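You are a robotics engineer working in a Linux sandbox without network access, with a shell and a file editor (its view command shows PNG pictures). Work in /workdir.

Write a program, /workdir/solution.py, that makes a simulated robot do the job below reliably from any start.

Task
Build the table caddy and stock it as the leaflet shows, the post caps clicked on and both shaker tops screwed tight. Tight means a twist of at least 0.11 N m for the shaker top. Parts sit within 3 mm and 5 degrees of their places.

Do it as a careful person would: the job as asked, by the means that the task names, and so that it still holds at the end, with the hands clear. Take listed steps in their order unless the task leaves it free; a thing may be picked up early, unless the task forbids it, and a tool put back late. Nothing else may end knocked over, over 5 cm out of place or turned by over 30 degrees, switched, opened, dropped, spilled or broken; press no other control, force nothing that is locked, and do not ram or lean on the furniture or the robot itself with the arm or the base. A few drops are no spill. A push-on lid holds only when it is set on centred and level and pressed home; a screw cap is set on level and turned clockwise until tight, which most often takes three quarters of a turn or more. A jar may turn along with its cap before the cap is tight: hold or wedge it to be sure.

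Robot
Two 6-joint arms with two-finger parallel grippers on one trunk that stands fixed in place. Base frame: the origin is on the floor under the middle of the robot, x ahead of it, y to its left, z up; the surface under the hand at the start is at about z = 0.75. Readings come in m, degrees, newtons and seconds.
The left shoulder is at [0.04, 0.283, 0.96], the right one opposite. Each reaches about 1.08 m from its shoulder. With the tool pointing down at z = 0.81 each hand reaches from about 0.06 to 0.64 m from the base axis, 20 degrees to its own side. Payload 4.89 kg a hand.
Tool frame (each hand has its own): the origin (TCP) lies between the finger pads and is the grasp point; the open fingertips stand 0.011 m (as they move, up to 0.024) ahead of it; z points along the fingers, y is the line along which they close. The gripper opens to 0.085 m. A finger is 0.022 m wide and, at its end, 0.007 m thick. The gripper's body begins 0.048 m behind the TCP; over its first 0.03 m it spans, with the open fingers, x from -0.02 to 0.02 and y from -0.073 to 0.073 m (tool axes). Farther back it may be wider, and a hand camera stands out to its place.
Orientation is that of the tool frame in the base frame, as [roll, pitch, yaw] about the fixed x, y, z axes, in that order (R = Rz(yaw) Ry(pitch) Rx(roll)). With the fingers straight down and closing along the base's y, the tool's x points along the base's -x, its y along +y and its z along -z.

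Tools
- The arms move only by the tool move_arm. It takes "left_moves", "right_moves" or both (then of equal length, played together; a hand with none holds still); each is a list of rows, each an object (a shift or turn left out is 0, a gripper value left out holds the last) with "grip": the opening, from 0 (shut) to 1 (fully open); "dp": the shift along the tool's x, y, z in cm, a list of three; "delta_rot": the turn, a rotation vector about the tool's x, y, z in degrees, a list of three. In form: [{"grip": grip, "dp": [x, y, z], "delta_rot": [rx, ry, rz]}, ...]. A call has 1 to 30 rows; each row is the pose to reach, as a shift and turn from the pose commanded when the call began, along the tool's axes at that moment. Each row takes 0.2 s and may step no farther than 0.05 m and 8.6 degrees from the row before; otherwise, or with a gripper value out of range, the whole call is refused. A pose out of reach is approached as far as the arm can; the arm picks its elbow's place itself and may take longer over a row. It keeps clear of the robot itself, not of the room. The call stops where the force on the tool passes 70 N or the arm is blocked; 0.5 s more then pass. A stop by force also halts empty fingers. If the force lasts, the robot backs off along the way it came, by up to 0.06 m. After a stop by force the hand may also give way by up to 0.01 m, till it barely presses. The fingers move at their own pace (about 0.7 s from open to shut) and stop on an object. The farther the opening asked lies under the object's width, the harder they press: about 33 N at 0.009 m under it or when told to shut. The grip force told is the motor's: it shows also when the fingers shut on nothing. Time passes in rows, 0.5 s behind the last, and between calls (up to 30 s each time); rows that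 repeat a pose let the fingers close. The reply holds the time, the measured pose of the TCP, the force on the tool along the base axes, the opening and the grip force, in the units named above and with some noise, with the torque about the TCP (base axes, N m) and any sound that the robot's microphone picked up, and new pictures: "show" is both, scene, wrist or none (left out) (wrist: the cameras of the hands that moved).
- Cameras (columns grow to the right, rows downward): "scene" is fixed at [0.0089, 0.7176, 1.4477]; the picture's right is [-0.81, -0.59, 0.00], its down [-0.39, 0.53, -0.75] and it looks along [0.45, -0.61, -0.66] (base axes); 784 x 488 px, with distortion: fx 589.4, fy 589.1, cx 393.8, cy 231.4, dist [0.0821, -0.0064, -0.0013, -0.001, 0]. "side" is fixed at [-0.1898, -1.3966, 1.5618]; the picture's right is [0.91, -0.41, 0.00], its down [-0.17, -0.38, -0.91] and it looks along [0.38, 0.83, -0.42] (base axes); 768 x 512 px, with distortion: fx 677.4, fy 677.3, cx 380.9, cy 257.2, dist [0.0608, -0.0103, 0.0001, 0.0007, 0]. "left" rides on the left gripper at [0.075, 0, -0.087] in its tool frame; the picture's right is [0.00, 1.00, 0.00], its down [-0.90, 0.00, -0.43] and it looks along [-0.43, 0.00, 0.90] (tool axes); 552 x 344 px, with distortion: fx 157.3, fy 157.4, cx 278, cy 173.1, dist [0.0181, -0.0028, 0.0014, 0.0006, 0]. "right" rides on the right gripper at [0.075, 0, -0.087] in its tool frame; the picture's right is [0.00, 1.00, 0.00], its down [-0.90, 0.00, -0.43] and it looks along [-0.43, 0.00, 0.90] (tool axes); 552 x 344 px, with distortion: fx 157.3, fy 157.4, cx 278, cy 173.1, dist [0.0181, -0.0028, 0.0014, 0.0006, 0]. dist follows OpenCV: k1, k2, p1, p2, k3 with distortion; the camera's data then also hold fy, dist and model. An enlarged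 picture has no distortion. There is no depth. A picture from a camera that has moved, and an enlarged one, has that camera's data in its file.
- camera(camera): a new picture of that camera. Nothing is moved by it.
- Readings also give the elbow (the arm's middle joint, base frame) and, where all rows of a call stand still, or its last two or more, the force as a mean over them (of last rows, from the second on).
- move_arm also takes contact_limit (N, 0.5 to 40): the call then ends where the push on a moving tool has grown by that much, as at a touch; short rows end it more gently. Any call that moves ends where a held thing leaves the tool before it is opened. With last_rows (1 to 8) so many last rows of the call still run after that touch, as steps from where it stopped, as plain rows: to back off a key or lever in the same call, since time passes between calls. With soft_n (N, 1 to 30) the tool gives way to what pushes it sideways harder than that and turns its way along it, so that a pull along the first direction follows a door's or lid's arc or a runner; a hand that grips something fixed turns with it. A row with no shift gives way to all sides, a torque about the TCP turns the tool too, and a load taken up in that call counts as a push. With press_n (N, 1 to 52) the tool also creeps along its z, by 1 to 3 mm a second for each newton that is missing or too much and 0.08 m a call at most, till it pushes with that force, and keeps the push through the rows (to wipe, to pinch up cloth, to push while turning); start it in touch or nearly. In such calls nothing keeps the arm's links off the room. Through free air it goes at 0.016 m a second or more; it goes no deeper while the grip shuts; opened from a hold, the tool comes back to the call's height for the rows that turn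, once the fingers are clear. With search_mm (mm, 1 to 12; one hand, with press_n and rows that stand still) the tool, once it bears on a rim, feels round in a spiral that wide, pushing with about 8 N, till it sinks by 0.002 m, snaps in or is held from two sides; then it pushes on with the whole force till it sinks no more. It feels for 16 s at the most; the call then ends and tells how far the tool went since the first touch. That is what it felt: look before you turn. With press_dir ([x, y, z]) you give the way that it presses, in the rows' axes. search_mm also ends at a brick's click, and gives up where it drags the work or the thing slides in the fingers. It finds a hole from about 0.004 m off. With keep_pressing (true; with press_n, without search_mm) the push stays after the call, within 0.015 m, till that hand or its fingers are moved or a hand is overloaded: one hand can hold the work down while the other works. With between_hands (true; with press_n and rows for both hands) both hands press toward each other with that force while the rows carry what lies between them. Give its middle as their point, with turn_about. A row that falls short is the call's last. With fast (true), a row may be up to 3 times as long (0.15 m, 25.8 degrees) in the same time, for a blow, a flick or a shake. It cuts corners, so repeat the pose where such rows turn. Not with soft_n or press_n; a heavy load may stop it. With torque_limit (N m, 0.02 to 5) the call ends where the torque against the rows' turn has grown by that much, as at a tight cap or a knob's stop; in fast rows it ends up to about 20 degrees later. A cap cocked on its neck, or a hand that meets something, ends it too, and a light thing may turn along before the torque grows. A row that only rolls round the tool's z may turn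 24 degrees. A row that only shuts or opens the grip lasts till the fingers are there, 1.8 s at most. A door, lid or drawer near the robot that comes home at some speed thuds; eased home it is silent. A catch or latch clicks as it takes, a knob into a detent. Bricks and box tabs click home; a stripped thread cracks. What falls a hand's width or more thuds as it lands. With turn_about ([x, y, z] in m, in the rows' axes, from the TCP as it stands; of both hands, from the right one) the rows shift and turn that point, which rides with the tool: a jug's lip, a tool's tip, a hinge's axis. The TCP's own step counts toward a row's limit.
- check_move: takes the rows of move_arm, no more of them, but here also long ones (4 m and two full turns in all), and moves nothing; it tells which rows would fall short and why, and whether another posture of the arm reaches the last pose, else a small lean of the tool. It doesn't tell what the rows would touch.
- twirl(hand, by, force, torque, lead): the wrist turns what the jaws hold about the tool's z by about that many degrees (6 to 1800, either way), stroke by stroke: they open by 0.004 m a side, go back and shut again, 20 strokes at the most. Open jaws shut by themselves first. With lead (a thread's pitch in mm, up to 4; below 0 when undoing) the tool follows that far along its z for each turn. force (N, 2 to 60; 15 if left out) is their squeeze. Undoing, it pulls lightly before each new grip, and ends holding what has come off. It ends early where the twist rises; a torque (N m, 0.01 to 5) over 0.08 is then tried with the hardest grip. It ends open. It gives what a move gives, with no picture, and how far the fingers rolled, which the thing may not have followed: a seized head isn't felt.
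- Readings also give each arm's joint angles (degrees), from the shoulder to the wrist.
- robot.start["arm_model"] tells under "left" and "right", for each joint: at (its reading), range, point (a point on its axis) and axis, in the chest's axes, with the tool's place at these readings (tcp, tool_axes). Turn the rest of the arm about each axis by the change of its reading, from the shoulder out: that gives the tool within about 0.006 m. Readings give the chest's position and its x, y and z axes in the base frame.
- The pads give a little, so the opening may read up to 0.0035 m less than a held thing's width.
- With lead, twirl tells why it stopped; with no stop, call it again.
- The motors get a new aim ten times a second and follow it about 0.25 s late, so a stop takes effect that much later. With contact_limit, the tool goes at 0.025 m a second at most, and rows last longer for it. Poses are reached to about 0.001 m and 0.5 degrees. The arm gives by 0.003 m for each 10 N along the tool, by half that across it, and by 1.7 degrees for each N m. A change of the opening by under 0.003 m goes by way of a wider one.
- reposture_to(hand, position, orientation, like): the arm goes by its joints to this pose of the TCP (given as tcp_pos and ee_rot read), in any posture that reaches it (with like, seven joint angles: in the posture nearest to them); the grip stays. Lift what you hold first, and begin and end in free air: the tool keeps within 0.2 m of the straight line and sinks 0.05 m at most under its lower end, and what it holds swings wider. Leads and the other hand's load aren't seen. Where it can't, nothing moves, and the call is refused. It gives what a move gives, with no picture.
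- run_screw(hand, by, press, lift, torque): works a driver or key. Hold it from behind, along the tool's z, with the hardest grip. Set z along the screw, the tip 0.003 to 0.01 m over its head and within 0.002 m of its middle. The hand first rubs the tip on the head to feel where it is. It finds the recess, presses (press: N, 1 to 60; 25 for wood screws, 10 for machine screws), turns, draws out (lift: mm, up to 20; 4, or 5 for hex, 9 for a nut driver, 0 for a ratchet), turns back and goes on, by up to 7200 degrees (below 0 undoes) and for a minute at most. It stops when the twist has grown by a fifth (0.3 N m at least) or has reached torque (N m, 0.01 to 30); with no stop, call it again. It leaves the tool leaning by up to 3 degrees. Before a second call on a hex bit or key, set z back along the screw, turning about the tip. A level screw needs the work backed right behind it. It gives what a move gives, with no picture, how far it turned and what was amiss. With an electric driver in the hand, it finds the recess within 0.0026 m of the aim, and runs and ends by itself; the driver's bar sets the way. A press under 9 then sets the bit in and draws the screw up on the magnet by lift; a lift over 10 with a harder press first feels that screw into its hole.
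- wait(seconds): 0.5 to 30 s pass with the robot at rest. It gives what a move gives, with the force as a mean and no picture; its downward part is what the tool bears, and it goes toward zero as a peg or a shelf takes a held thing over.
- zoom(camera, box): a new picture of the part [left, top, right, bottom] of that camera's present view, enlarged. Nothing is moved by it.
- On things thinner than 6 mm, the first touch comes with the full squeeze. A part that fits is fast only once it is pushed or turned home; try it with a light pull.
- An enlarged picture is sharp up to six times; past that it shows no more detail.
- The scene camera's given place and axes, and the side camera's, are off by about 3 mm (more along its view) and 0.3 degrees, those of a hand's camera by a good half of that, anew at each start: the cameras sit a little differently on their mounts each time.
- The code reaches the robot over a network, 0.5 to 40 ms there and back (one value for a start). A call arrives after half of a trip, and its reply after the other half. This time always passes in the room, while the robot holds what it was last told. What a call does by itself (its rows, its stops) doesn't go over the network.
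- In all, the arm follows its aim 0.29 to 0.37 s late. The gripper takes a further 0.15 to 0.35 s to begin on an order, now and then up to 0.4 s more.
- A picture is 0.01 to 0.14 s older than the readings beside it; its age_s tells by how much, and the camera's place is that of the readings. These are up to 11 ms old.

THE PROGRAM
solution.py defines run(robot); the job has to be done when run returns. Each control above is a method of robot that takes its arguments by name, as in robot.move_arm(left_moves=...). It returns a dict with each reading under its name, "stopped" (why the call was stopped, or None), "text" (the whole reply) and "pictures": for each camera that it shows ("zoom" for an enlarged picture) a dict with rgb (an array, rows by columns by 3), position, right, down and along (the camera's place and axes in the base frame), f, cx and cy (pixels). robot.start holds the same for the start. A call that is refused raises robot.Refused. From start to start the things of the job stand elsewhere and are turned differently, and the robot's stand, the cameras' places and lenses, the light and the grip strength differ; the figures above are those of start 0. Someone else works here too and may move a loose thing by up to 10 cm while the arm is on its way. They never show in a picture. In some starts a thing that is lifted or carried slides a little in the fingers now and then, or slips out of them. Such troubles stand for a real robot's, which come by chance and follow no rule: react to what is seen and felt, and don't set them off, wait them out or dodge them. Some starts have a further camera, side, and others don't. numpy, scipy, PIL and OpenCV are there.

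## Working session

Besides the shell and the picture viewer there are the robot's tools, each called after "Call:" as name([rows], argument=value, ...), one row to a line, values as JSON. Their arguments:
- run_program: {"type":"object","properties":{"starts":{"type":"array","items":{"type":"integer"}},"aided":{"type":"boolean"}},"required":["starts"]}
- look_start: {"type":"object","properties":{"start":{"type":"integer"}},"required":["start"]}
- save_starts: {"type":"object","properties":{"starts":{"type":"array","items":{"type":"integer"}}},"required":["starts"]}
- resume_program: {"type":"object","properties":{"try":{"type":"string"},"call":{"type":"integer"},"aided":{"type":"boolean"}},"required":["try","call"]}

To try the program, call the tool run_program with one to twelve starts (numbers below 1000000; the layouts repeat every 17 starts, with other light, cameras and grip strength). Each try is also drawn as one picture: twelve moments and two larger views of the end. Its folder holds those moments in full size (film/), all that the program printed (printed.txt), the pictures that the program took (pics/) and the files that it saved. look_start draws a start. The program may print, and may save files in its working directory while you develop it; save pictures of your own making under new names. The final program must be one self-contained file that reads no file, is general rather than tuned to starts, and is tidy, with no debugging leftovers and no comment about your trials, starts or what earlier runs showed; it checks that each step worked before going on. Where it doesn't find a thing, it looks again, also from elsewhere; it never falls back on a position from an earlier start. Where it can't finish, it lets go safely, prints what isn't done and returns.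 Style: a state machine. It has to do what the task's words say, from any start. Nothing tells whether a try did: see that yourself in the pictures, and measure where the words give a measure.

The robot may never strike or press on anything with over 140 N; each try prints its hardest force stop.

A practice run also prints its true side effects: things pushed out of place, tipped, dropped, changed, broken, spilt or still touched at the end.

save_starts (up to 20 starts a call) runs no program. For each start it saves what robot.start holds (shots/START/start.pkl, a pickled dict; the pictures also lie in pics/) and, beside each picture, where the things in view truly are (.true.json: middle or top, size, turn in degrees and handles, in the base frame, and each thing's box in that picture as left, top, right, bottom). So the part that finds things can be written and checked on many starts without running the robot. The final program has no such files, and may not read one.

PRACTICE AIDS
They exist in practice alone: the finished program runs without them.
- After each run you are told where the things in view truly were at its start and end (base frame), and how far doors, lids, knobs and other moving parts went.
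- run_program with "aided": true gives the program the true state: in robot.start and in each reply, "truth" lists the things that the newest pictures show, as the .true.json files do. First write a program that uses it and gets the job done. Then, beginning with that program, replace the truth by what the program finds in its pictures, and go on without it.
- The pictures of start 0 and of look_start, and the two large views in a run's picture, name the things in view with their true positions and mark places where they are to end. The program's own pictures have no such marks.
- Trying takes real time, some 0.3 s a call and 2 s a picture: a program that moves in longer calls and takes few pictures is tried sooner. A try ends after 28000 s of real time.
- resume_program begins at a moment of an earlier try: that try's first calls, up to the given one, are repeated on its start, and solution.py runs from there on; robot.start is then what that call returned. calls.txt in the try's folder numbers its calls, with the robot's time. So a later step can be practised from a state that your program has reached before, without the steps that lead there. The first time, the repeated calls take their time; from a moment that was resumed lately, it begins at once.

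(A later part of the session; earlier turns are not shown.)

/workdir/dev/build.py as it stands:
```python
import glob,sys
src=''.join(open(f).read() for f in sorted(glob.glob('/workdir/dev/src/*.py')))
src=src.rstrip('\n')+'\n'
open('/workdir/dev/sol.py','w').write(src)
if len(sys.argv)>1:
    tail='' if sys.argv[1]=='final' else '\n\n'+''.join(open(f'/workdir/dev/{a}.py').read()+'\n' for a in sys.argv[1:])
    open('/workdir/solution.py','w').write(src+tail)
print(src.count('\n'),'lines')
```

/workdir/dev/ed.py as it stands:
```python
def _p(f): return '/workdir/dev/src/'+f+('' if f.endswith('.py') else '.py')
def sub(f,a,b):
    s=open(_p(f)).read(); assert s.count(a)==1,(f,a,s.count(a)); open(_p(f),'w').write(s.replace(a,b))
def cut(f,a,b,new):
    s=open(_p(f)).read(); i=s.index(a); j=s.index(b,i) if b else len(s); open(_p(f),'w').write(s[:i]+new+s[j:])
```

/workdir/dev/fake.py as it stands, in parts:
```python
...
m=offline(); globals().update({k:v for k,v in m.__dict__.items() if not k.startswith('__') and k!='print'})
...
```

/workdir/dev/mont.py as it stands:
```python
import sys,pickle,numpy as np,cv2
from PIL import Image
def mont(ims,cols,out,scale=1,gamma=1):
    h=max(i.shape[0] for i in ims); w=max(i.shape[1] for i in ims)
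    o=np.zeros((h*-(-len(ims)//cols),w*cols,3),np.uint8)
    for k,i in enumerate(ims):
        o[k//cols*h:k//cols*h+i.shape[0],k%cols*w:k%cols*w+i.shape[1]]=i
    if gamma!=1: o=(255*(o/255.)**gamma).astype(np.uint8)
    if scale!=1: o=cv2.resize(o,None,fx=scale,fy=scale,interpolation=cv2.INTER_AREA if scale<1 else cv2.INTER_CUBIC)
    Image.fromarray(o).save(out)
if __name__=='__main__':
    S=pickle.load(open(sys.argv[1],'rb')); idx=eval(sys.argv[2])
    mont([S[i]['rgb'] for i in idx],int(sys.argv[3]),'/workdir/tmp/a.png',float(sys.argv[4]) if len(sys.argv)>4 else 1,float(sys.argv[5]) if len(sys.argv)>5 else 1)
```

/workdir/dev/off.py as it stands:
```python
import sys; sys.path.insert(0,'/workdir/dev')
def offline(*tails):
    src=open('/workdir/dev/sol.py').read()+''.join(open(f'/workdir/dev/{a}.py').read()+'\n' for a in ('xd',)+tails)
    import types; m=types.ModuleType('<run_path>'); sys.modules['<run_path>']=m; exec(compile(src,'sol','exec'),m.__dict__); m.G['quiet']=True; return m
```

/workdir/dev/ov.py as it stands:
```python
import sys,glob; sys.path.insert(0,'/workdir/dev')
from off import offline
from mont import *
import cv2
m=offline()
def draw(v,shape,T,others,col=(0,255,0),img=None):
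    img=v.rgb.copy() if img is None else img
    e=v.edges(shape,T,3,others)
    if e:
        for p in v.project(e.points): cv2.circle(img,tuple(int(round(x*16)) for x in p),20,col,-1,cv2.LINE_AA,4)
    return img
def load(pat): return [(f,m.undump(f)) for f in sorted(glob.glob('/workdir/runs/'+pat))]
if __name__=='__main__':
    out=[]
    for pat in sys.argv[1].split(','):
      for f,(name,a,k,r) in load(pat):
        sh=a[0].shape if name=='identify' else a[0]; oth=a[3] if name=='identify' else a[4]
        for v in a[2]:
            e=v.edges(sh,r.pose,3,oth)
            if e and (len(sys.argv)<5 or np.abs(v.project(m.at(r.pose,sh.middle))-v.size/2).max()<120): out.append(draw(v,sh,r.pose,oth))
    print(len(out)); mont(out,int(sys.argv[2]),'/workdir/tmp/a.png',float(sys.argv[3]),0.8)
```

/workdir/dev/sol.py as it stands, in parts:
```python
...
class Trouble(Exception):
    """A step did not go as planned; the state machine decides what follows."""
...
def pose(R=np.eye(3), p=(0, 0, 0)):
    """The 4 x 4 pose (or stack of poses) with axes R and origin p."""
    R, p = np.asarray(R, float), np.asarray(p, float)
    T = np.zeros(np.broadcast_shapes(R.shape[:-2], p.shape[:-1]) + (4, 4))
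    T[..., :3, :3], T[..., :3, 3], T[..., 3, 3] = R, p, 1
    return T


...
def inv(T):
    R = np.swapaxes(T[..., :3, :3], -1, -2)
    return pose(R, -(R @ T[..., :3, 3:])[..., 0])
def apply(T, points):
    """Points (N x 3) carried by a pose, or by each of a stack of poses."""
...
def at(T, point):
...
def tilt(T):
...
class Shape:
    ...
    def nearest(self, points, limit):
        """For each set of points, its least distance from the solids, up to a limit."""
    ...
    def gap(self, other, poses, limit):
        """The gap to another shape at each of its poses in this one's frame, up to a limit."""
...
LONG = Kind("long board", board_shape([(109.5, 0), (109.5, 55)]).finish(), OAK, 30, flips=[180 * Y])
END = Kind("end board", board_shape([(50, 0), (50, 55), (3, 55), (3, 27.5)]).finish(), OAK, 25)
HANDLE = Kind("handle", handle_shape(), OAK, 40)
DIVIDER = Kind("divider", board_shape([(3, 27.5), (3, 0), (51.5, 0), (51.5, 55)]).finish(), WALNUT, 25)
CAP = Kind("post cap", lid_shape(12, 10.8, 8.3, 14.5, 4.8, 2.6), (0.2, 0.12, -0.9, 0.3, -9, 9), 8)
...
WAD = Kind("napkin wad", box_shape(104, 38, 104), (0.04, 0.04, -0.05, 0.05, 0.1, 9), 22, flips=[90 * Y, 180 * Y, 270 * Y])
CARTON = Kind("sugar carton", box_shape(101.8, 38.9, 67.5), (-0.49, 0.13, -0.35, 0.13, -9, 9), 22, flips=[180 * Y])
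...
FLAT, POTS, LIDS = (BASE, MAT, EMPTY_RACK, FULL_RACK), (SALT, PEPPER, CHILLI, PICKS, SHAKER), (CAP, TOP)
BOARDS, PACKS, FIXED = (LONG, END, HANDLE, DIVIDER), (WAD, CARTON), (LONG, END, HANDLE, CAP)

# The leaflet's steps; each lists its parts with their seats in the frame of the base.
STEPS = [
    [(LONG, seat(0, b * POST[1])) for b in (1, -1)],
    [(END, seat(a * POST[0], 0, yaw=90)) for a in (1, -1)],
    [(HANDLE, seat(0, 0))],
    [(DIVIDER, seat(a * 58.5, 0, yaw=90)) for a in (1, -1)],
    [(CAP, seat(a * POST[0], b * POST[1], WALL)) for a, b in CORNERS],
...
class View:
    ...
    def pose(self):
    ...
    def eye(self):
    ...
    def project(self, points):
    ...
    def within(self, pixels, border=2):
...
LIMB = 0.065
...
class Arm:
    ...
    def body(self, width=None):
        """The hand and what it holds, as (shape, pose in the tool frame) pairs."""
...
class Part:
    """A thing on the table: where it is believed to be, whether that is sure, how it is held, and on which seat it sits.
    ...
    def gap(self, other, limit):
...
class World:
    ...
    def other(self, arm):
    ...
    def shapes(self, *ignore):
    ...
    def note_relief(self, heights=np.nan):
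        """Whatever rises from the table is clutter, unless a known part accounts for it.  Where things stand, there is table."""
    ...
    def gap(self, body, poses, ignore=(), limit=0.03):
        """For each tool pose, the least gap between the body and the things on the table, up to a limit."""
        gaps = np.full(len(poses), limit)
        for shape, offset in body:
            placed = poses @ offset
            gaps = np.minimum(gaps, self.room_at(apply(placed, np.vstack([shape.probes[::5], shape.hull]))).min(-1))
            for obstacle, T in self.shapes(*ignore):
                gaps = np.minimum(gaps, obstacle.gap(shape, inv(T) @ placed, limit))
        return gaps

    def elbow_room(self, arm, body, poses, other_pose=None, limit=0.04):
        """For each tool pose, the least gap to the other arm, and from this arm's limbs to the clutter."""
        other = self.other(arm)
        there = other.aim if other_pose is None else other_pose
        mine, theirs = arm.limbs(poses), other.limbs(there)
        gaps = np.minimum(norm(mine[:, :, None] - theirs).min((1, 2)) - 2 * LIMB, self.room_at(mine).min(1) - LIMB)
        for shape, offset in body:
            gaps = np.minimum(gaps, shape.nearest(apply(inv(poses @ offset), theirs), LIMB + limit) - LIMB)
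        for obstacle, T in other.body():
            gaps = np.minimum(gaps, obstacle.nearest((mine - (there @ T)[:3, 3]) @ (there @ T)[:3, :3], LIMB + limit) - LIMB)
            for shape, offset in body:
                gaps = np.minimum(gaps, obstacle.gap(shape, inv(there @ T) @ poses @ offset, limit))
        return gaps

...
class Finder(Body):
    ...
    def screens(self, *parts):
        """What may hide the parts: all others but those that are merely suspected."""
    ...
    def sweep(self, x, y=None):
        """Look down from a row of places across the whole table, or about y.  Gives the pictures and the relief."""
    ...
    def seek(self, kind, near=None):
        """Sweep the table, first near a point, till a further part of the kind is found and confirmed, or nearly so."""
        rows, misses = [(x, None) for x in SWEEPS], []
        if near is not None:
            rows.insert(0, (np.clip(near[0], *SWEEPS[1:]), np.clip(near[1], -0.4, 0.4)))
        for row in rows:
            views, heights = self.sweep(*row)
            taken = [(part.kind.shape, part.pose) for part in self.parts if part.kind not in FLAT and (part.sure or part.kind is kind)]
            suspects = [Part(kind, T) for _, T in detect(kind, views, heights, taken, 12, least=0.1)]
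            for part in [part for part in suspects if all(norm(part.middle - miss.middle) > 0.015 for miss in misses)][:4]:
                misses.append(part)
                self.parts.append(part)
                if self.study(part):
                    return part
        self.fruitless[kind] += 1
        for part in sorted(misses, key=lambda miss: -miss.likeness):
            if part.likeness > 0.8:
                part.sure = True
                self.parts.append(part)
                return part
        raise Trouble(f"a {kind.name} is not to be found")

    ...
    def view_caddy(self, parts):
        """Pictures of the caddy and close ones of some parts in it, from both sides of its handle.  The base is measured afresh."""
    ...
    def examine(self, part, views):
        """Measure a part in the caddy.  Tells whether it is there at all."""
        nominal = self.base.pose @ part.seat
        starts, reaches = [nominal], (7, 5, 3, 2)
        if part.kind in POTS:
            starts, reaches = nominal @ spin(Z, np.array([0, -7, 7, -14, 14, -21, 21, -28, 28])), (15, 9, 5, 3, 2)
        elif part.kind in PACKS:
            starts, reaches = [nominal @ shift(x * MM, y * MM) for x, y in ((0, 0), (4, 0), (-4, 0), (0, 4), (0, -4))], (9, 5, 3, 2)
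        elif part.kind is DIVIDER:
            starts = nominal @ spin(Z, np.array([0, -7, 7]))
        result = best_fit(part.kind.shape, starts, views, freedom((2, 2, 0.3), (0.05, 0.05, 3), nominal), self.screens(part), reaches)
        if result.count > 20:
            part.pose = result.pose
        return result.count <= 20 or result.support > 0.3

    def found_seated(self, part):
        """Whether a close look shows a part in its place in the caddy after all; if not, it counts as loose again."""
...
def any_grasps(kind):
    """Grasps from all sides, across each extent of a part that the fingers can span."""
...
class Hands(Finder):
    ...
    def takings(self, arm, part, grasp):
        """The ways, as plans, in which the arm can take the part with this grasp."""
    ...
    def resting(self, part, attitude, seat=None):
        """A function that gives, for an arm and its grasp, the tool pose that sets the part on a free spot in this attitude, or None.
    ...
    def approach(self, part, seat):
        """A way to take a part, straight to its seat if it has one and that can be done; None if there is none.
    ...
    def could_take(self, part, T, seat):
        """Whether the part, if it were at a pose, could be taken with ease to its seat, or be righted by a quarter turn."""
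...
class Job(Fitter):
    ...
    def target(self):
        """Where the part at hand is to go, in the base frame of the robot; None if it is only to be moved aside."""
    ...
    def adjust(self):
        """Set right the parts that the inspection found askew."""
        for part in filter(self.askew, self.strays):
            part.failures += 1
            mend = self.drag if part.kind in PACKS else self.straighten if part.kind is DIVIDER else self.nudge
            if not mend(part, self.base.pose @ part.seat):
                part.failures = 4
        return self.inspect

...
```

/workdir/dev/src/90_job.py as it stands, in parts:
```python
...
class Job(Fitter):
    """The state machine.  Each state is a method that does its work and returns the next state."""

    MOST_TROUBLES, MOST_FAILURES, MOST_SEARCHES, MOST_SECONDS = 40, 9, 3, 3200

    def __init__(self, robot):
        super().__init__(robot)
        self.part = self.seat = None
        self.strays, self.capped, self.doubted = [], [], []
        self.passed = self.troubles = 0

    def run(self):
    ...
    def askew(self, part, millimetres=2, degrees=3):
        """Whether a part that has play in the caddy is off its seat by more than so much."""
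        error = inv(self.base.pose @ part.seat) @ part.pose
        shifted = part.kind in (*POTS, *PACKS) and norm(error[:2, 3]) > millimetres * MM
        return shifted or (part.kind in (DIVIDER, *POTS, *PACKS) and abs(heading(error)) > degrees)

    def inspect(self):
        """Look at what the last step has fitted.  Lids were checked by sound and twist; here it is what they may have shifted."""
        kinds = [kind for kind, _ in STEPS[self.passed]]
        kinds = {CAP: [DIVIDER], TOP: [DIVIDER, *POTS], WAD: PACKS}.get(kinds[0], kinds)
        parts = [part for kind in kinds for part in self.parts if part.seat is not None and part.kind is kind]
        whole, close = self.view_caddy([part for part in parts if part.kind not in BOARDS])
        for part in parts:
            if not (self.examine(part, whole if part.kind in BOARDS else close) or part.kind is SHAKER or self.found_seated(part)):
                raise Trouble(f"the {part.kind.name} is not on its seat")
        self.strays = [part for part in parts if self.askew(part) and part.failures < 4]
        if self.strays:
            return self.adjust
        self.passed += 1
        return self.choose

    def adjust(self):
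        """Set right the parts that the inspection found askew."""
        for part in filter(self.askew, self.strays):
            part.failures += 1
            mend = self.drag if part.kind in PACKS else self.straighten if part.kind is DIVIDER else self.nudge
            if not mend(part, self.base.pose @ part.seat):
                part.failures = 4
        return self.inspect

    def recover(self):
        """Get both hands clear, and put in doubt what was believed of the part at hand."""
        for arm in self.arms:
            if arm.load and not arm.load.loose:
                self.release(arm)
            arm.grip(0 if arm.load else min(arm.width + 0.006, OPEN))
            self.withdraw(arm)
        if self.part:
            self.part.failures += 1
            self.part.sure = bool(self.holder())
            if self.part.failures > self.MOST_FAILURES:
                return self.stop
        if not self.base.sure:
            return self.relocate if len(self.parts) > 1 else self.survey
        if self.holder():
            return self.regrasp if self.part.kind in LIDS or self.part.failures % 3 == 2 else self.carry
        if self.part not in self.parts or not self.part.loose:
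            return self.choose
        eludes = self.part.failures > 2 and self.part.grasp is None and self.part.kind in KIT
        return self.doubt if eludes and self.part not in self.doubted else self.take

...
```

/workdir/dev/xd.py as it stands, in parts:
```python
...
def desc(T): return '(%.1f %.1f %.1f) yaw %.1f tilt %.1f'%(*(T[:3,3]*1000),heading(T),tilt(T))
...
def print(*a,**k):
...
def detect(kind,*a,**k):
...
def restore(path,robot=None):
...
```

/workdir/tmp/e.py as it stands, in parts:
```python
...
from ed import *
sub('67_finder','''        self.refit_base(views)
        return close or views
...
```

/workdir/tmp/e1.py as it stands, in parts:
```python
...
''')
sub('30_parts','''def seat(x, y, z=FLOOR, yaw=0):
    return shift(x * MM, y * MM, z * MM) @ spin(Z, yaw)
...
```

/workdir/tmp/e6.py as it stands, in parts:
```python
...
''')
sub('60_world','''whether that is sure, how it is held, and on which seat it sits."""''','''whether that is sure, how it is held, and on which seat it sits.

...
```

```bash
cd /workdir && python3 - <<'E'
import sys; sys.path.insert(0,'dev')
from ed import *
sub('60_world','''        """For each tool pose, the least gap to the other arm, and from this arm's limbs to the clutter."""''','''        """For each tool pose, the least gap to the other arm, and from this arm's limbs to the things on the table."""''')
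sub('60_world','''        for shape, offset in body:
            gaps = np.minimum(gaps, shape.nearest(apply(inv(poses @ offset), theirs), LIMB + limit) - LIMB)
        for obstacle, T in other.body():
            gaps = np.minimum(gaps, obstacle.nearest((mine - (there @ T)[:3, 3]) @ (there @ T)[:3, :3], LIMB + limit) - LIMB)
            for shape, offset in body:
                gaps = np.minimum(gaps, obstacle.gap(shape, inv(there @ T) @ poses @ offset, limit))
''','''        held = [(shape, there @ T) for shape, T in other.body()]
        for obstacle, T in [*held, *self.shapes(arm.load, other.load)]:
            if at(T, obstacle.middle)[2] + obstacle.reach > mine[..., 2].min() - LIMB - limit:
                gaps = np.minimum(gaps, obstacle.nearest((mine - T[:3, 3]) @ T[:3, :3], LIMB + limit) - LIMB)
        for shape, offset in body:
            gaps = np.minimum(gaps, shape.nearest(apply(inv(poses @ offset), theirs), LIMB + limit) - LIMB)
            for obstacle, T in held:
                gaps = np.minimum(gaps, obstacle.gap(shape, inv(T) @ poses @ offset, limit))
''')
sub('67_finder','''            views, heights = self.sweep(*row)
            taken = [(part.kind.shape, part.pose) for part in self.parts if part.kind not in FLAT and (part.sure or part.kind is kind)]
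            suspects = [Part(kind, T) for _, T in detect(kind, views, heights, taken, 12, least=0.1)]
''','''            taken = [(part.kind.shape, part.pose) for part in self.parts if part.kind not in FLAT and (part.sure or part.kind is kind)]
            suspects = [Part(kind, T) for _, T in detect(kind, *self.sweep(*row), taken, 12, least=0.1)]
''')
sub('67_finder','''        if result.count > 20:
            part.pose = result.pose
''','''        if result.count > 20 and result.support > 0.3:
            part.pose = result.pose
''')
cut('90_job','    def inspect(self):','    def recover(self):','''    def inspect(self):
        """Look at what the last step has fitted, and at all that it may have shifted.  Lids were checked by sound and twist."""
        fresh = [kind for kind, _ in STEPS[self.passed] if kind not in LIDS]
        parts = [part for kind in dict.fromkeys([*fresh, *UNFIXED]) for part in self.parts if part.seat is not None and part.kind is kind]
        whole, close = self.view_caddy([part for part in parts if part.kind not in BOARDS])
        for part in parts:
            if not self.examine(part, whole if part.kind in BOARDS else close) and part.kind in fresh and not self.found_seated(part):
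                raise Trouble(f"the {part.kind.name} is not on its seat")
        self.strays = [part for part in parts if self.askew(part) and part.failures < 4]
        if self.strays:
            return self.adjust
        for part in parts:
            part.failures = 0
        self.passed += 1
        return self.choose

    def adjust(self):
        """Set right the parts that the inspection found askew."""
        for part in self.strays:
            part.failures += 1
            mend = self.drag if part.kind in PACKS else self.straighten if part.kind is DIVIDER else self.nudge
            if not mend(part, self.base.pose @ part.seat):
                part.failures += 1
        return self.inspect

''')
sub('90_job','(part.kind in (DIVIDER, *POTS, *PACKS) and abs','(part.kind in UNFIXED and abs')
sub('90_job','= 40, 9, 3, 3200','= 40, 12, 3, 3200')
sub('30_parts','''(WAD, CARTON), (LONG, END, HANDLE, CAP)
''','''(WAD, CARTON), (LONG, END, HANDLE, CAP)
UNFIXED = (*PACKS, DIVIDER, *POTS)
''')
E
grep -n "def inspect" -B3 -A32 dev/src/90_job.py | head -50; python3 dev/build.py; sed -n 70,140p dev/xd.py; cat dev/fake.py | head -80
```

```text
216-        shifted = part.kind in (*POTS, *PACKS) and norm(error[:2, 3]) > millimetres * MM
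217-        return shifted or (part.kind in UNFIXED and abs(heading(error)) > degrees)
218-
219:    def inspect(self):
220-        """Look at what the last step has fitted, and at all that it may have shifted.  Lids were checked by sound and twist."""
221-        fresh = [kind for kind, _ in STEPS[self.passed] if kind not in LIDS]
222-        parts = [part for kind in dict.fromkeys([*fresh, *UNFIXED]) for part in self.parts if part.seat is not None and part.kind is kind]
223-        whole, close = self.view_caddy([part for part in parts if part.kind not in BOARDS])
224-        for part in parts:
225-            if not self.examine(part, whole if part.kind in BOARDS else close) and part.kind in fresh and not self.found_seated(part):
226-                raise Trouble(f"the {part.kind.name} is not on its seat")
227-        self.strays = [part for part in parts if self.askew(part) and part.failures < 4]
228-        if self.strays:
229-            return self.adjust
230-        for part in parts:
231-            part.failures = 0
232-        self.passed += 1
233-        return self.choose
234-
235-    def adjust(self):
236-        """Set right the parts that the inspection found askew."""
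237-        for part in self.strays:
238-            part.failures += 1
239-            mend = self.drag if part.kind in PACKS else self.straighten if part.kind is DIVIDER else self.nudge
240-            if not mend(part, self.base.pose @ part.seat):
241-                part.failures += 1
242-        return self.inspect
243-
244-    def recover(self):
245-        """Get both hands clear, and put in doubt what was believed of the part at hand."""
246-        for arm in self.arms:
247-            if arm.load and not arm.load.loose:
248-                self.release(arm)
249-            arm.grip(0 if arm.load else min(arm.width + 0.006, OPEN))
250-            self.withdraw(arm)
251-        if self.part:
2417 lines
    def g(*a,**k):
        r=f(*a,**k); who=sys._getframe(1).f_code.co_name
        if who in('study','still_there','match_caddy','resume','refit_load','examine','turn_back','calibrate'):
            sh=a[0].shape if isinstance(a[0],Kind) else a[0]; T=a[1][0] if np.ndim(a[1])==3 else a[1]; G['k']=G.get('k',0)+1
            log(' >',G['n'],who,kname(sh),'sup %.2f n %d'%(r.support,r.count),rel(T,r.pose),desc(r.pose),'col %.2f'%colouring(a[0],r.pose,a[2]) if name=='identify' else '')
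            if not G['quiet']: dump('./rec/%04d_%s_%s_%d.pkl'%(G['n'],who,kname(sh),G['k']),(name,a,k,r))
        return r
    globals()[name]=g
for name in('fit','best_fit','identify'): recorded(name)
_detect=detect
def detect(kind,*a,**k):
    r=_detect(kind,*a,**k); log(' > detect',kind.name,' '.join('%.2f(%.0f %.0f t%.0f)'%(s,*at(T,kind.shape.middle)[:2]*1e3,tilt(T)) for s,T in r[:6]))
    if not G['quiet']: G['k']=G.get('k',0)+1; dump('./rec/%04d_detect_%s_%d.pkl'%(G['n'],kname(kind.shape),G['k']),('detect',(kind,a[0],a[1].astype(np.float16),*a[2:]),{},r))
    return r
def staged(name):
    f=getattr(Job,name)
    def g(self):
        L=self.link; log('==',G['n'],name,'%.0fs'%L.readings['clock'],'real %.0f cpu %.0f'%(time.time()-G['t0'],time.process_time()),self.part.kind.name if self.part else '')
        if G['n'] and not G['quiet']:
            L.readings.pop('pictures',None); L.readings.pop('truth',None)
            dump('./ck/%04d_%s_%.1f.pkl'%(G['n'],name,L.readings['clock']),(self,name,G['n']),{id(L.robot):'robot',id(self.world.room):'none',id(self.world.clutter):'none'})
        return f(self)
    setattr(Job,name,g)
for name in 'survey relocate count choose take carry regrasp fit screw resume inspect adjust recover doubt stop'.split(): staged(name)
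_seize=Hands.seize
def seize(self,plan,part):
    log(' > seize',part.kind.name,plan.arm.name,'cost %.1f open %.0f'%(plan.cost,plan.opening*1e3),'tool',desc(plan.tool),'grasp',desc(plan.grasp.tool)); return _seize(self,plan,part)
Hands.seize=seize
def restore(path,robot=None):
    job,name,n=undump(path,robot); job.world.__dict__.setdefault('table',np.zeros(GRID.shape[:2],bool)); job.world.__dict__.setdefault('lanes',[]); job.world.note_relief(); G['n']=n
    for a in job.arms:
        if np.ndim(a.doubt)==0: a.doubt=Arm.SCATTER
    job.__dict__.pop('askew',None); job.__dict__.setdefault('capped',[])
    for p in job.parts: p.pose=trued(p.pose); p.__dict__.setdefault('likeness',1.5); p.__dict__.setdefault('snags',[]); p.__dict__.setdefault('stays',[])
    job.__dict__.setdefault('doubted',[]); job.__dict__.setdefault('fruitless',collections.Counter())
    return job,name
def run(robot):
    if robot.start['clock']>1:
        want=open('/workdir/dev/resume.txt').read().split()
        path=min((f for w in want for f in glob.glob('/workdir/runs/%s*/ck/%04d_%s_*.pkl'%(w.split(':')[0],int(w.split(':')[1]),w.split(':')[2]))),key=lambda f:abs(float(f.split('_')[-1][:-4])-robot.start['clock']))
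        job,name=restore(path,robot); _print('resume',path)
        def first():
            del job.survey; return getattr(job,name)
        job.survey=first; job.MOST_SECONDS=robot.start['clock']+500
    else: job=Job(robot)
    try: job.run()
    finally:
        b=job.base.pose
        log('END %.0fs real %.0f cpu %.0f'%(job.link.readings['clock'],time.time()-G['t0'],time.process_time()),'base',desc(b))
        for p in job.parts:
            if p.seat is not None: log('  final',p.kind.name,rel(b@p.seat,p.pose))
import os,sys,pickle,time,types,traceback; sys.path.insert(0,'/workdir/dev')
import numpy as np
from off import offline
m=offline(); globals().update({k:v for k,v in m.__dict__.items() if not k.startswith('__') and k!='print'})
VERB=len(sys.argv)>2
m.log=(lambda *a:print(*a) if a[0]!='   ' and a[0]!=' >' else None) if VERB else (lambda *a:None)
import dv
class Fake:
    def __init__(s):
        s.start=pickle.load(open('/workdir/shots/0/start.pkl','rb')); s.r={k:v for k,v in s.start.items() if k not in('pictures',)}; s.job=None; s.zooms=0; s.on={}
    def move_arm(s,left_moves=None,right_moves=None,**o):
        n='left' if left_moves else 'right'; rows=left_moves or right_moves; a=getattr(s.job,n); T0=a.tcp; prev=T0
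        assert len(rows)<=30
        for r in rows:
            T=T0@pose(rotation(np.radians(r['delta_rot'])),np.array(r['dp'])/100)
            assert norm((T-prev)[:3,3])<=.05 and (angle_between(T,prev)<8.6 or (angle_between(T,prev)<24 and T[:3,2]@prev[:3,2]>.9999)),(rel(prev,T)); prev=T
            if a.slack(T)<-.5: print('   SLACK',n,a.slack(T),desc(T))
            if 'grip' in r: s.r[n+'_gripper_width']=r['grip']*.085 or s.on.get(n,0)
        s.r[n+'_tcp_pos']=T[:3,3]; s.r[n+'_ee_rot']=Rotation.from_matrix(T[:3,:3]).as_euler('xyz',degrees=True)
        s.r['clock']+=.5+.2*len(rows); return {**s.r,'stopped':None,'text':'heard: snap' if o.get('contact_limit',0)>20 else ''}
def zoom(self,arm,box): self.link.robot.zooms+=1; return types.SimpleNamespace(eye=at(arm.tcp,CAMERA[:3,3]))
m.Body.zoom=zoom
m.fit=lambda sh,T,*a,**k:Fit(T,.8,99,0); m.best_fit=lambda sh,T,*a,**k:Fit(T[0],.8,99,0); m.identify=m.fit; m.colouring=lambda *a:1; m.breed=lambda k,P,*a,**kw:(1,P[0])
_s=m.Hands.seize
def seize(self,plan,part):
    self.link.robot.on[plan.arm.name]=plan.grasp.width; S.append('%s:%s%.0f'%(part.kind.name.split()[-2:][0][:4],plan.arm.name[0],plan.cost)); _s(self,plan,part)
m.Hands.seize=seize
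m.Fitter.set_on_neck=lambda self,arm,tool:arm.follow(moved(tool,5*MM*Z))
_st=m.Fitter.stroke
def stroke(self,arm,d,*a):
    S.append('arc%.0f'%d); _st(self,arm,d,*a); return True
m.Fitter.stroke=stroke
_pd=m.Hands.put_down
def put_down(self,arm,tool):
    p=arm.load; _pd(self,arm,tool); p.pose=level(p.kind.shape,moved(p.pose,-.001*Z)); S.append('->(%.0f %.0f)'%tuple(p.middle[:2]*1e3))
m.Hands.put_down=put_down
_g=m.Body.go_to_see
def gts(self,*a):
    r=_g(self,*a)
    if r is None: S.append('NOVIEW-'+sys._getframe(1).f_code.co_name)
    return r
m.Body.go_to_see=gts
for L in eval(sys.argv[1]):
    S=[]; t0=time.time(); R=Fake(); job=R.job=m.Job(R); P,H=pickle.load(open(f'/workdir/tmp/world{L}.pkl','rb')); H=np.nan_to_num(H)
    truth=pickle.load(open([d for s,d in dv.DATA.items() if s%17==L][0]+'/truth.pkl','rb'))
    parts=[Part(getattr(m,n),T) for n,T in P]; job.base.pose=min(parts[0].pose,parts[0].pose@spin(Z,180),key=lambda T:angle_between(T,spin(Z,-90))); job.base.sure=True
    for nn,T,ok in dv.truth_poses(truth):
        if nn in('salt','pepper','picks','chilli'):
            k=getattr(m,nn.upper()); p=[p for p in parts if p.kind is k]
            if not p: parts.append(Part(k,T)); p=parts[-1:]
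            if norm(p[0].middle-at(T,k.shape.middle))>.01: p[0].pose=T
    for p in parts[1:]:
        if p.kind is TOP and tilt(p.pose)>90: p.pose=turned(p.pose,np.pi*p.pose[:3,0],p.middle)
        if p.kind in KIT and tilt(p.pose)<8 or p.kind is CARTON: p.pose=level(p.kind.shape,p.pose)
    for p in parts[1:]:
        if p.kind is CAP and L in(5,14) and tilt(p.pose)>60: p.pose=shift(*p.middle[:2],.75)
        if p.kind is CAP and L==16 and norm(p.middle[:2]-(.455,-.003))<.01: p.pose=shift(.455,-.0045,.7645)@spin(X,180)
    if 'SKIP' in os.environ:
        for st in STEPS[:int(os.environ['SKIP'])]:
            for k,se in st:
                p=[p for p in parts if p.kind is k and p.seat is None][0]; p.seat=se; p.pose=job.base.pose@se; p.sure=True
                job.passed=int(os.environ['SKIP'])
    job.parts+=parts[1:]; job.world.note_relief(H)
    if 'SKIP' in os.environ:
        for p in parts: p.sure=True
        job.world.note_relief()
    job.survey=lambda:job.choose if 'SKIP' in os.environ else job.count
    def seek(kind,near=None): raise SystemError('seek '+kind.name)
    job.seek=seek
    import signal
    def hang(*a): raise SystemError('hang')
    signal.signal(signal.SIGALRM,hang); signal.alarm(240)
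    try: job.run()
    except Exception: traceback.print_exc(limit=-8)
    print(L,' '.join(S),'| %.0fs sim, %d zooms, %.0f cpu'%(R.r['clock'],R.zooms,time.time()-t0),flush=True)
```

```bash
cd /workdir && python3 - <<'E'
import sys; sys.path.insert(0,'dev')
from ed import *
sub('90_job','''        for part in self.strays:
            part.failures += 1''','''        for part in filter(self.askew, self.strays):
            part.failures += 1''')
E
python3 dev/build.py; cat > tmp/t29.py <<'E'
import sys,glob; sys.path.insert(0,'dev')
import ov; m=ov.m
globals().update({k:v for k,v in m.__dict__.items() if not k.startswith('__') and k!='print'})
out=[]
m.log=lambda *a:out.append(a)
for run in sorted(glob.glob('runs/055_start*')):
    cks=glob.glob(run+'/ck/*_stop_*')
    if not cks or '169' in run: continue
    job,_=restore(cks[0]); n=int(cks[0].split('/')[-1][:4])
    f,(name,a,k,r)=ov.load(run[5:]+'/rec/%04d_match_caddy*'%n)[0]; views=a[2]
    out.clear()
    for p in job.parts:
        if p.seat is not None and p.kind in (DIVIDER,*POTS): job.examine(p,views)
    print(run[-3:],' | '.join('%s %s %s'%(o[3][:3],o[4][4:],o[5].split()[-1][:-1]) for o in out))
E
python3 tmp/t29.py; (time python3 dev/fake.py "range(0,9)" > tmp/f1.txt 2>&1 &  python3 dev/fake.py "range(9,17)" > tmp/f2.txt 2>&1; wait) 2>&1 | grep real; cat tmp/f1.txt tmp/f2.txt | cut -c1-330
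```

```text
2417 lines
165 DIV 0.78 n 118 -2.6 | DIV 0.65 n 127 -1.9 | CHI 0.54 n 300 0.7 | SHA 0.73 n 611 0.0 | PIC 0.60 n 175 -1.2 | SHA 0.63 n 355 -0.5
166 DIV 0.68 n 84 2.0 | DIV 0.78 n 122 2.5 | CHI 0.45 n 253 0.5 | PIC 0.61 n 135 -1.0 | SHA 0.61 n 332 -3.2 | SHA 0.71 n 732 -0.9
167 DIV 0.77 n 131 -0.2 | DIV 0.70 n 97 2.4 | CHI 0.62 n 251 0.0 | SHA 0.76 n 642 0.4 | PIC 0.58 n 155 -0.3 | SHA 0.65 n 324 0.4
168 DIV 0.77 n 170 -0.8 | DIV 0.57 n 72 -1.1 | CHI 0.51 n 165 0.2 | SHA 0.71 n 323 2.1 | PIC 0.63 n 219 0.5 | SHA 0.57 n 455 -5.0
170 DIV 0.69 n 164 -0.3 | DIV 0.57 n 38 0.8 | SHA 0.64 n 287 0.3 | PIC 0.59 n 316 1.0 | SHA 0.60 n 532 -0.4 | CHI 0.57 n 134 2.8
171 DIV 0.84 n 125 -2.6 | DIV 0.66 n 133 -1.7 | CHI 0.51 n 194 3.8 | SHA 0.65 n 321 1.4 | PIC 0.64 n 239 0.6 | SHA 0.72 n 597 -1.6
172 DIV 0.87 n 28 0.8 | DIV 0.76 n 152 1.5 | CHI 0.52 n 376 -0.3 | SHA 0.71 n 497 0.4 | PIC 0.53 n 112 -0.3 | SHA 0.68 n 275 1.1
173 DIV 0.88 n 130 -1.1 | DIV 0.70 n 98 -2.3 | CHI 0.61 n 133 -0.9 | PIC 0.62 n 229 0.2 | SHA 0.67 n 708 -1.5 | SHA 0.79 n 275 0.7
175 DIV 0.83 n 51 1.3 | DIV 0.63 n 176 1.0 | CHI 0.54 n 377 -0.1 | SHA 0.69 n 525 -0.0 | PIC 0.62 n 113 0.2 | SHA 0.69 n 319 -0.0
180 DIV 0.64 n 38 -0.7 | DIV 0.85 n 122 -1.2 | CHI 0.57 n 375 -0.0 | SHA 0.72 n 560 -0.2 | PIC 0.64 n 105 1.7 | SHA 0.73 n 271 -0.6
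real	4m41.070s
The caddy is built and stocked.
0 long:l3 long:l4 end:l3 end:l3 hand:l3 divi:l3 divi:l3 post:r3 post:r3 post:r3 post:r3 salt:l4 chil:r4 pepp:l4 toot:l6 shak:r4 ->(316 20) shak:l7 arc120 shak:r4 arc120 suga:r5 napk:r5 | 849s sim, 195 zooms, 33 cpu
The caddy is built and stocked.
1 long:l3 long:l5 end:l3 end:l3 hand:l3 divi:l3 divi:l3 post:r3 post:r6 post:r3 post:r3 salt:l4 chil:r4 pepp:r4 toot:r4 shak:r3 ->(388 -332) shak:l7 arc120 shak:r4 arc120 suga:r6 napk:r5 | 855s sim, 196 zooms, 30 cpu
The caddy is built and stocked.
2 long:l3 long:l4 end:l3 end:l3 hand:l3 divi:l3 divi:l3 post:l3 post:l5 post:l3 post:r3 ->(520 -16) post:r3 pepp:l4 salt:l6 chil:l6 toot:r4 shak:l4 arc120 shak:r4 arc120 suga:r5 napk:r5 | 829s sim, 194 zooms, 31 cpu
The caddy is built and stocked.
3 long:l3 long:l4 end:l3 end:l3 hand:l3 divi:l3 divi:l3 post:r3 post:l3 post:r3 post:r3 salt:r4 chil:r4 pepp:r4 toot:r4 shak:r4 arc120 shak:r5 ->(456 -216) shak:r4 arc120 suga:r5 napk:r5 | 842s sim, 195 zooms, 35 cpu
The caddy is built and stocked.
4 long:l3 long:l4 end:l3 end:l3 hand:l3 divi:l3 divi:l3 post:r3 post:r3 post:r3 post:l3 salt:r4 chil:r4 pepp:r4 toot:r4 shak:r4 arc120 shak:r4 arc120 suga:l5 napk:r5 | 797s sim, 189 zooms, 28 cpu
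The caddy is built and stocked.
5 long:l3 long:l4 end:l3 end:l3 hand:l3 divi:l3 divi:l3 post:r3 post:r3 ->(496 -12) post:r3 post:r3 post:r3 salt:r4 chil:r4 pepp:r4 toot:r4 shak:r4 arc120 shak:r5 arc120 suga:r5 napk:r5 | 830s sim, 194 zooms, 28 cpu
The caddy is built and stocked.
6 long:l3 long:l4 end:l3 end:l3 hand:l3 divi:l4 divi:l3 post:r3 post:r3 post:r3 post:r3 salt:r4 chil:r4 pepp:r4 toot:r4 shak:r4 arc120 shak:r4 ->(380 -140) shak:r4 arc120 suga:r5 napk:r5 | 835s sim, 195 zooms, 30 cpu
The caddy is built and stocked.
7 long:l3 long:l4 end:l3 end:l3 hand:l3 divi:l3 divi:l3 post:r3 post:r3 post:r3 post:r5 salt:r4 chil:r4 pepp:r4 toot:r4 shak:r4 arc120 shak:r4 arc120 suga:r5 napk:r5 | 823s sim, 189 zooms, 29 cpu
The caddy is built and stocked.
8 long:l3 long:l4 end:l3 end:l3 hand:l3 divi:l3 divi:l3 post:r3 ->(420 -200) post:r3 post:l3 post:r3 post:r3 salt:l4 chil:r4 pepp:r4 toot:r4 shak:l4 arc120 shak:r4 arc120 suga:r5 napk:r5 | 821s sim, 194 zooms, 35 cpu
The caddy is built and stocked.
9 long:l3 long:l4 end:l3 end:l3 hand:l3 divi:l3 divi:l3 post:r3 post:l5 post:r5 post:l3 salt:r4 chil:r4 pepp:r4 toot:r4 shak:r4 arc120 shak:l4 arc120 suga:r2 ->(380 -128) suga:r5 napk:r5 | 829s sim, 193 zooms, 35 cpu
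The caddy is built and stocked.
10 long:l3 long:l4 end:l3 end:l3 hand:l3 divi:l3 divi:l3 post:r3 post:r3 post:r3 post:r4 salt:r4 chil:r4 pepp:r4 toot:r4 shak:r2 ->(652 -88) shak:r4 arc120 shak:r3 ->(668 -36) shak:r4 arc120 suga:r5 napk:r5 | 858s sim, 200 zooms, 34 cpu
The caddy is built and stocked.
11 long:l3 long:l5 end:l3 end:l3 hand:l3 divi:l3 divi:l3 post:l3 post:l5 post:r3 post:r3 salt:r4 chil:r4 pepp:r4 toot:r4 shak:r4 ->(424 -68) shak:r4 arc120 shak:r3 arc120 suga:r5 napk:r5 | 807s sim, 195 zooms, 32 cpu
The caddy is built and stocked.
12 long:l3 long:l4 end:l3 end:l3 hand:l3 divi:l3 divi:l3 post:r4 ->(404 -12) post:r3 post:r3 post:r3 post:r4 salt:r4 chil:r4 pepp:r4 toot:r4 shak:r4 ->(460 -56) shak:r4 ->(428 -168) shak:r4 arc120 shak:r4 arc120 suga:r5 napk:r5 | 888s sim, 206 zooms, 32 cpu
The caddy is built and stocked.
13 long:l3 long:l5 end:l3 end:l3 hand:l3 divi:l4 divi:l3 post:r3 post:r4 post:r3 post:l3 chil:r2 ->(568 -308) salt:l4 pepp:r4 toot:r4 chil:l6 shak:r4 arc120 shak:r4 arc120 suga:r2 ->(528 -136) suga:r5 napk:r5 | 859s sim, 199 zooms, 38 cpu
The caddy is built and stocked.
14 long:l3 long:l5 end:l3 end:l3 hand:l3 divi:l4 divi:l3 post:l3 post:r4 post:l3 post:r4 salt:r4 chil:l7 pepp:r4 toot:r4 shak:r4 arc120 shak:r4 ->(488 -60) shak:r4 arc120 suga:r5 napk:r5 | 843s sim, 195 zooms, 32 cpu
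The caddy is built and stocked.
15 long:l3 long:l4 end:l3 end:l3 hand:l3 divi:l3 divi:l3 post:r3 post:r3 post:r3 post:r3 salt:l4 chil:r4 pepp:r4 toot:r4 shak:r4 arc120 shak:r4 arc120 suga:r5 napk:r5 | 785s sim, 189 zooms, 37 cpu
The caddy is built and stocked.
16 long:l3 long:l4 end:l3 end:l3 hand:l3 divi:l3 divi:l3 salt:r1 ->(596 80) post:r3 post:r3 post:r3 napk:r1 ->(604 -104) post:r3 ->(400 -128) post:r2 ->(464 -80) post:r3 chil:r4 pepp:l4 toot:r4 salt:l4 shak:r5 arc120 shak:r4 arc120 suga:l5 napk:r5 | 905s sim, 209 zooms, 64 cpu
```

```bash
cd /workdir && cat > tmp/t30.py <<'E'
import sys,glob; sys.path.insert(0,'dev')
import ov; m=ov.m
from mont import mont
globals().update({k:v for k,v in m.__dict__.items() if not k.startswith('__') and k!='print'})
out=[]; ims=[]
m.log=lambda *a:out.append(a)
run='runs/055_start170'
for n in (978,1008,1036,1073,1090):
    job,_=restore(sorted(glob.glob(run+'/ck/%04d_*'%n))[0])
    f,(name,a,k,r)=ov.load(run[5:]+'/rec/%04d_match_caddy*'%n)[0]; views=a[2]
    out.clear()
    for p in job.parts:
        if p.seat is not None and p.kind in (DIVIDER,): job.examine(p,views); d=p
    print(n,' | '.join('%s %s %s'%(o[3][:3],o[4][4:],o[5]) for o in out))
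    if n in (1036,1090):
        for v in views:
            c=v.project(d.middle)
            if v.within(c,40):
                im=ov.draw(v,DIVIDER.shape,d.pose,job.screens(d)); x,y=c.astype(int); x=np.clip(x-130,0,552-260); y=np.clip(y-130,0,340-260); ims.append(im[y:y+260,x:x+260].copy())
mont(ims,3,'tmp/a.png',1.6,0.8)
E
python3 tmp/t30.py
```

```text
978 DIV 0.89 n 121 d=(0.5 0.0 -1.3) r=(-0.0 0.0 0.1) | DIV 0.75 n 148 d=(0.6 0.2 -0.8) r=(0.0 0.0 -0.0)
1008 DIV 0.89 n 94 d=(0.7 0.6 -0.3) r=(-0.0 -0.0 0.2) | DIV 0.78 n 100 d=(0.6 1.1 -0.5) r=(-0.0 -0.0 -3.4)
1036 DIV 0.70 n 174 d=(0.5 0.0 -0.1) r=(0.0 0.0 -0.1) | DIV 0.65 n 107 d=(0.6 0.7 0.1) r=(0.0 0.0 -3.8)
1073 DIV 0.95 n 26 d=(0.5 0.7 -0.2) r=(-0.0 0.0 0.2) | DIV 0.81 n 108 d=(0.6 1.1 -0.4) r=(-0.0 -0.0 -3.3)
1090 DIV 0.69 n 164 d=(0.4 -0.1 -0.1) r=(0.0 0.0 -0.3) | DIV 0.57 n 38 d=(0.5 1.2 -0.1) r=(-0.0 -0.0 0.8)
```

View /workdir/tmp/a.png

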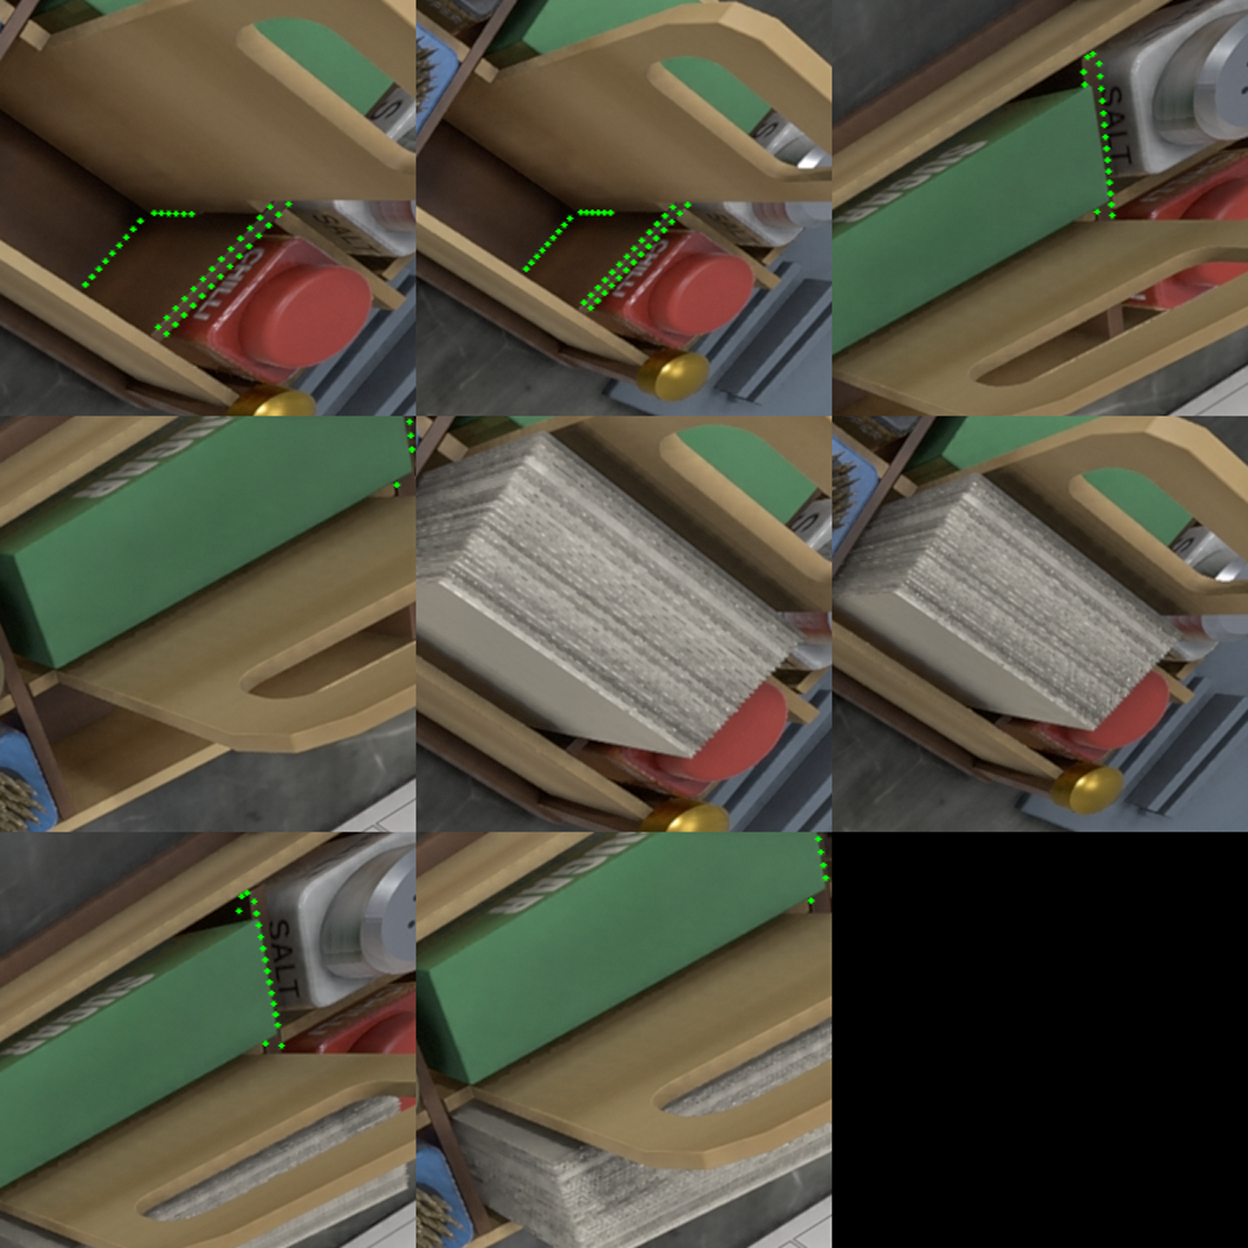

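```bash
cd /workdir && cat > tmp/t31.py <<'E'
import sys,glob,time; sys.path.insert(0,'dev')
import ov; m=ov.m
globals().update({k:v for k,v in m.__dict__.items() if not k.startswith('__') and k!='print'})
np.set_printoptions(precision=1,suppress=True,linewidth=200)
run='055_start169'
for ck,n in (('0574_take',578),('0588_take',592),('0613_take',617),('0638_take',642),('0652_take',656)):
    job,_=restore(glob.glob(f'runs/{run}/ck/{ck}*')[0]); part=job.part; part.snags=[]
    before=part.pose
    part.pose=ov.load(f'{run}/rec/{n:04d}_study*')[0][1][3].pose; part.sure=True; job.world.note_relief(); seat=job.target()
    t=time.time(); p=job.approach(part,seat)
    print(ck,'axis',part.pose[:3,2]*100,'was',before[:3,2]*100,(at(before,CAP.shape.middle)-part.middle)*1e3,'could',job.could_take(part,before,seat),job.could_take(part,part.pose,seat),p and (p.arm.name,desc(p.tool),'grasp tilt %.0f'%tilt(p.grasp.tool)),'%.1fs'%(time.time()-t))
    for g in any_grasps(CAP):
        if 220<tilt(g.tool)+90<250:
            for arm in job.arms:
                for q in job.takings(arm,part,g)[:1]: print('    ',arm.name,'%.1f'%q.cost,desc(q.tool),'%.0f'%tilt(g.tool), job.resting(part,np.eye(4),seat)(arm,g) is not None)
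E
python3 tmp/t31.py
```

```text
0574_take axis [-85.6  51.7  -0.2] was [-86.6  50.    0.2] [-0.2  0.5  1. ] could False False ('right', '(569.9 -73.2 781.4) yaw -31.2 tilt 179.9', 'grasp tilt 90') 15.4s
0588_take axis [-100.     2.9   -0.2] was [-100.     2.8   -0.3] [ 0.3 -0.7  1. ] could False False ('right', '(581.6 -67.4 781.3) yaw -1.7 tilt 179.9', 'grasp tilt 90') 14.9s
0613_take axis [-85.   52.7  -0.2] was [-84.7  53.1  -0. ] [0.4 0.  0.9] could False False ('right', '(605.4 -109.8 781.2) yaw -31.8 tilt 179.9', 'grasp tilt 90') 11.3s
0638_take axis [-47.6  87.9  -0.3] was [-47.   88.2   0.2] [ 0.2 -0.7  1. ] could False False ('right', '(604.1 -112.9 781.6) yaw -61.6 tilt 179.8', 'grasp tilt 90') 16.0s
0652_take axis [  1.7 100.   -0.3] was [  3. 100.   0.] [-0.1 -0.2  0.5] could False False ('right', '(480.0 -129.8 789.7) yaw -91.0 tilt 179.8', 'grasp tilt 90') 13.2s
```

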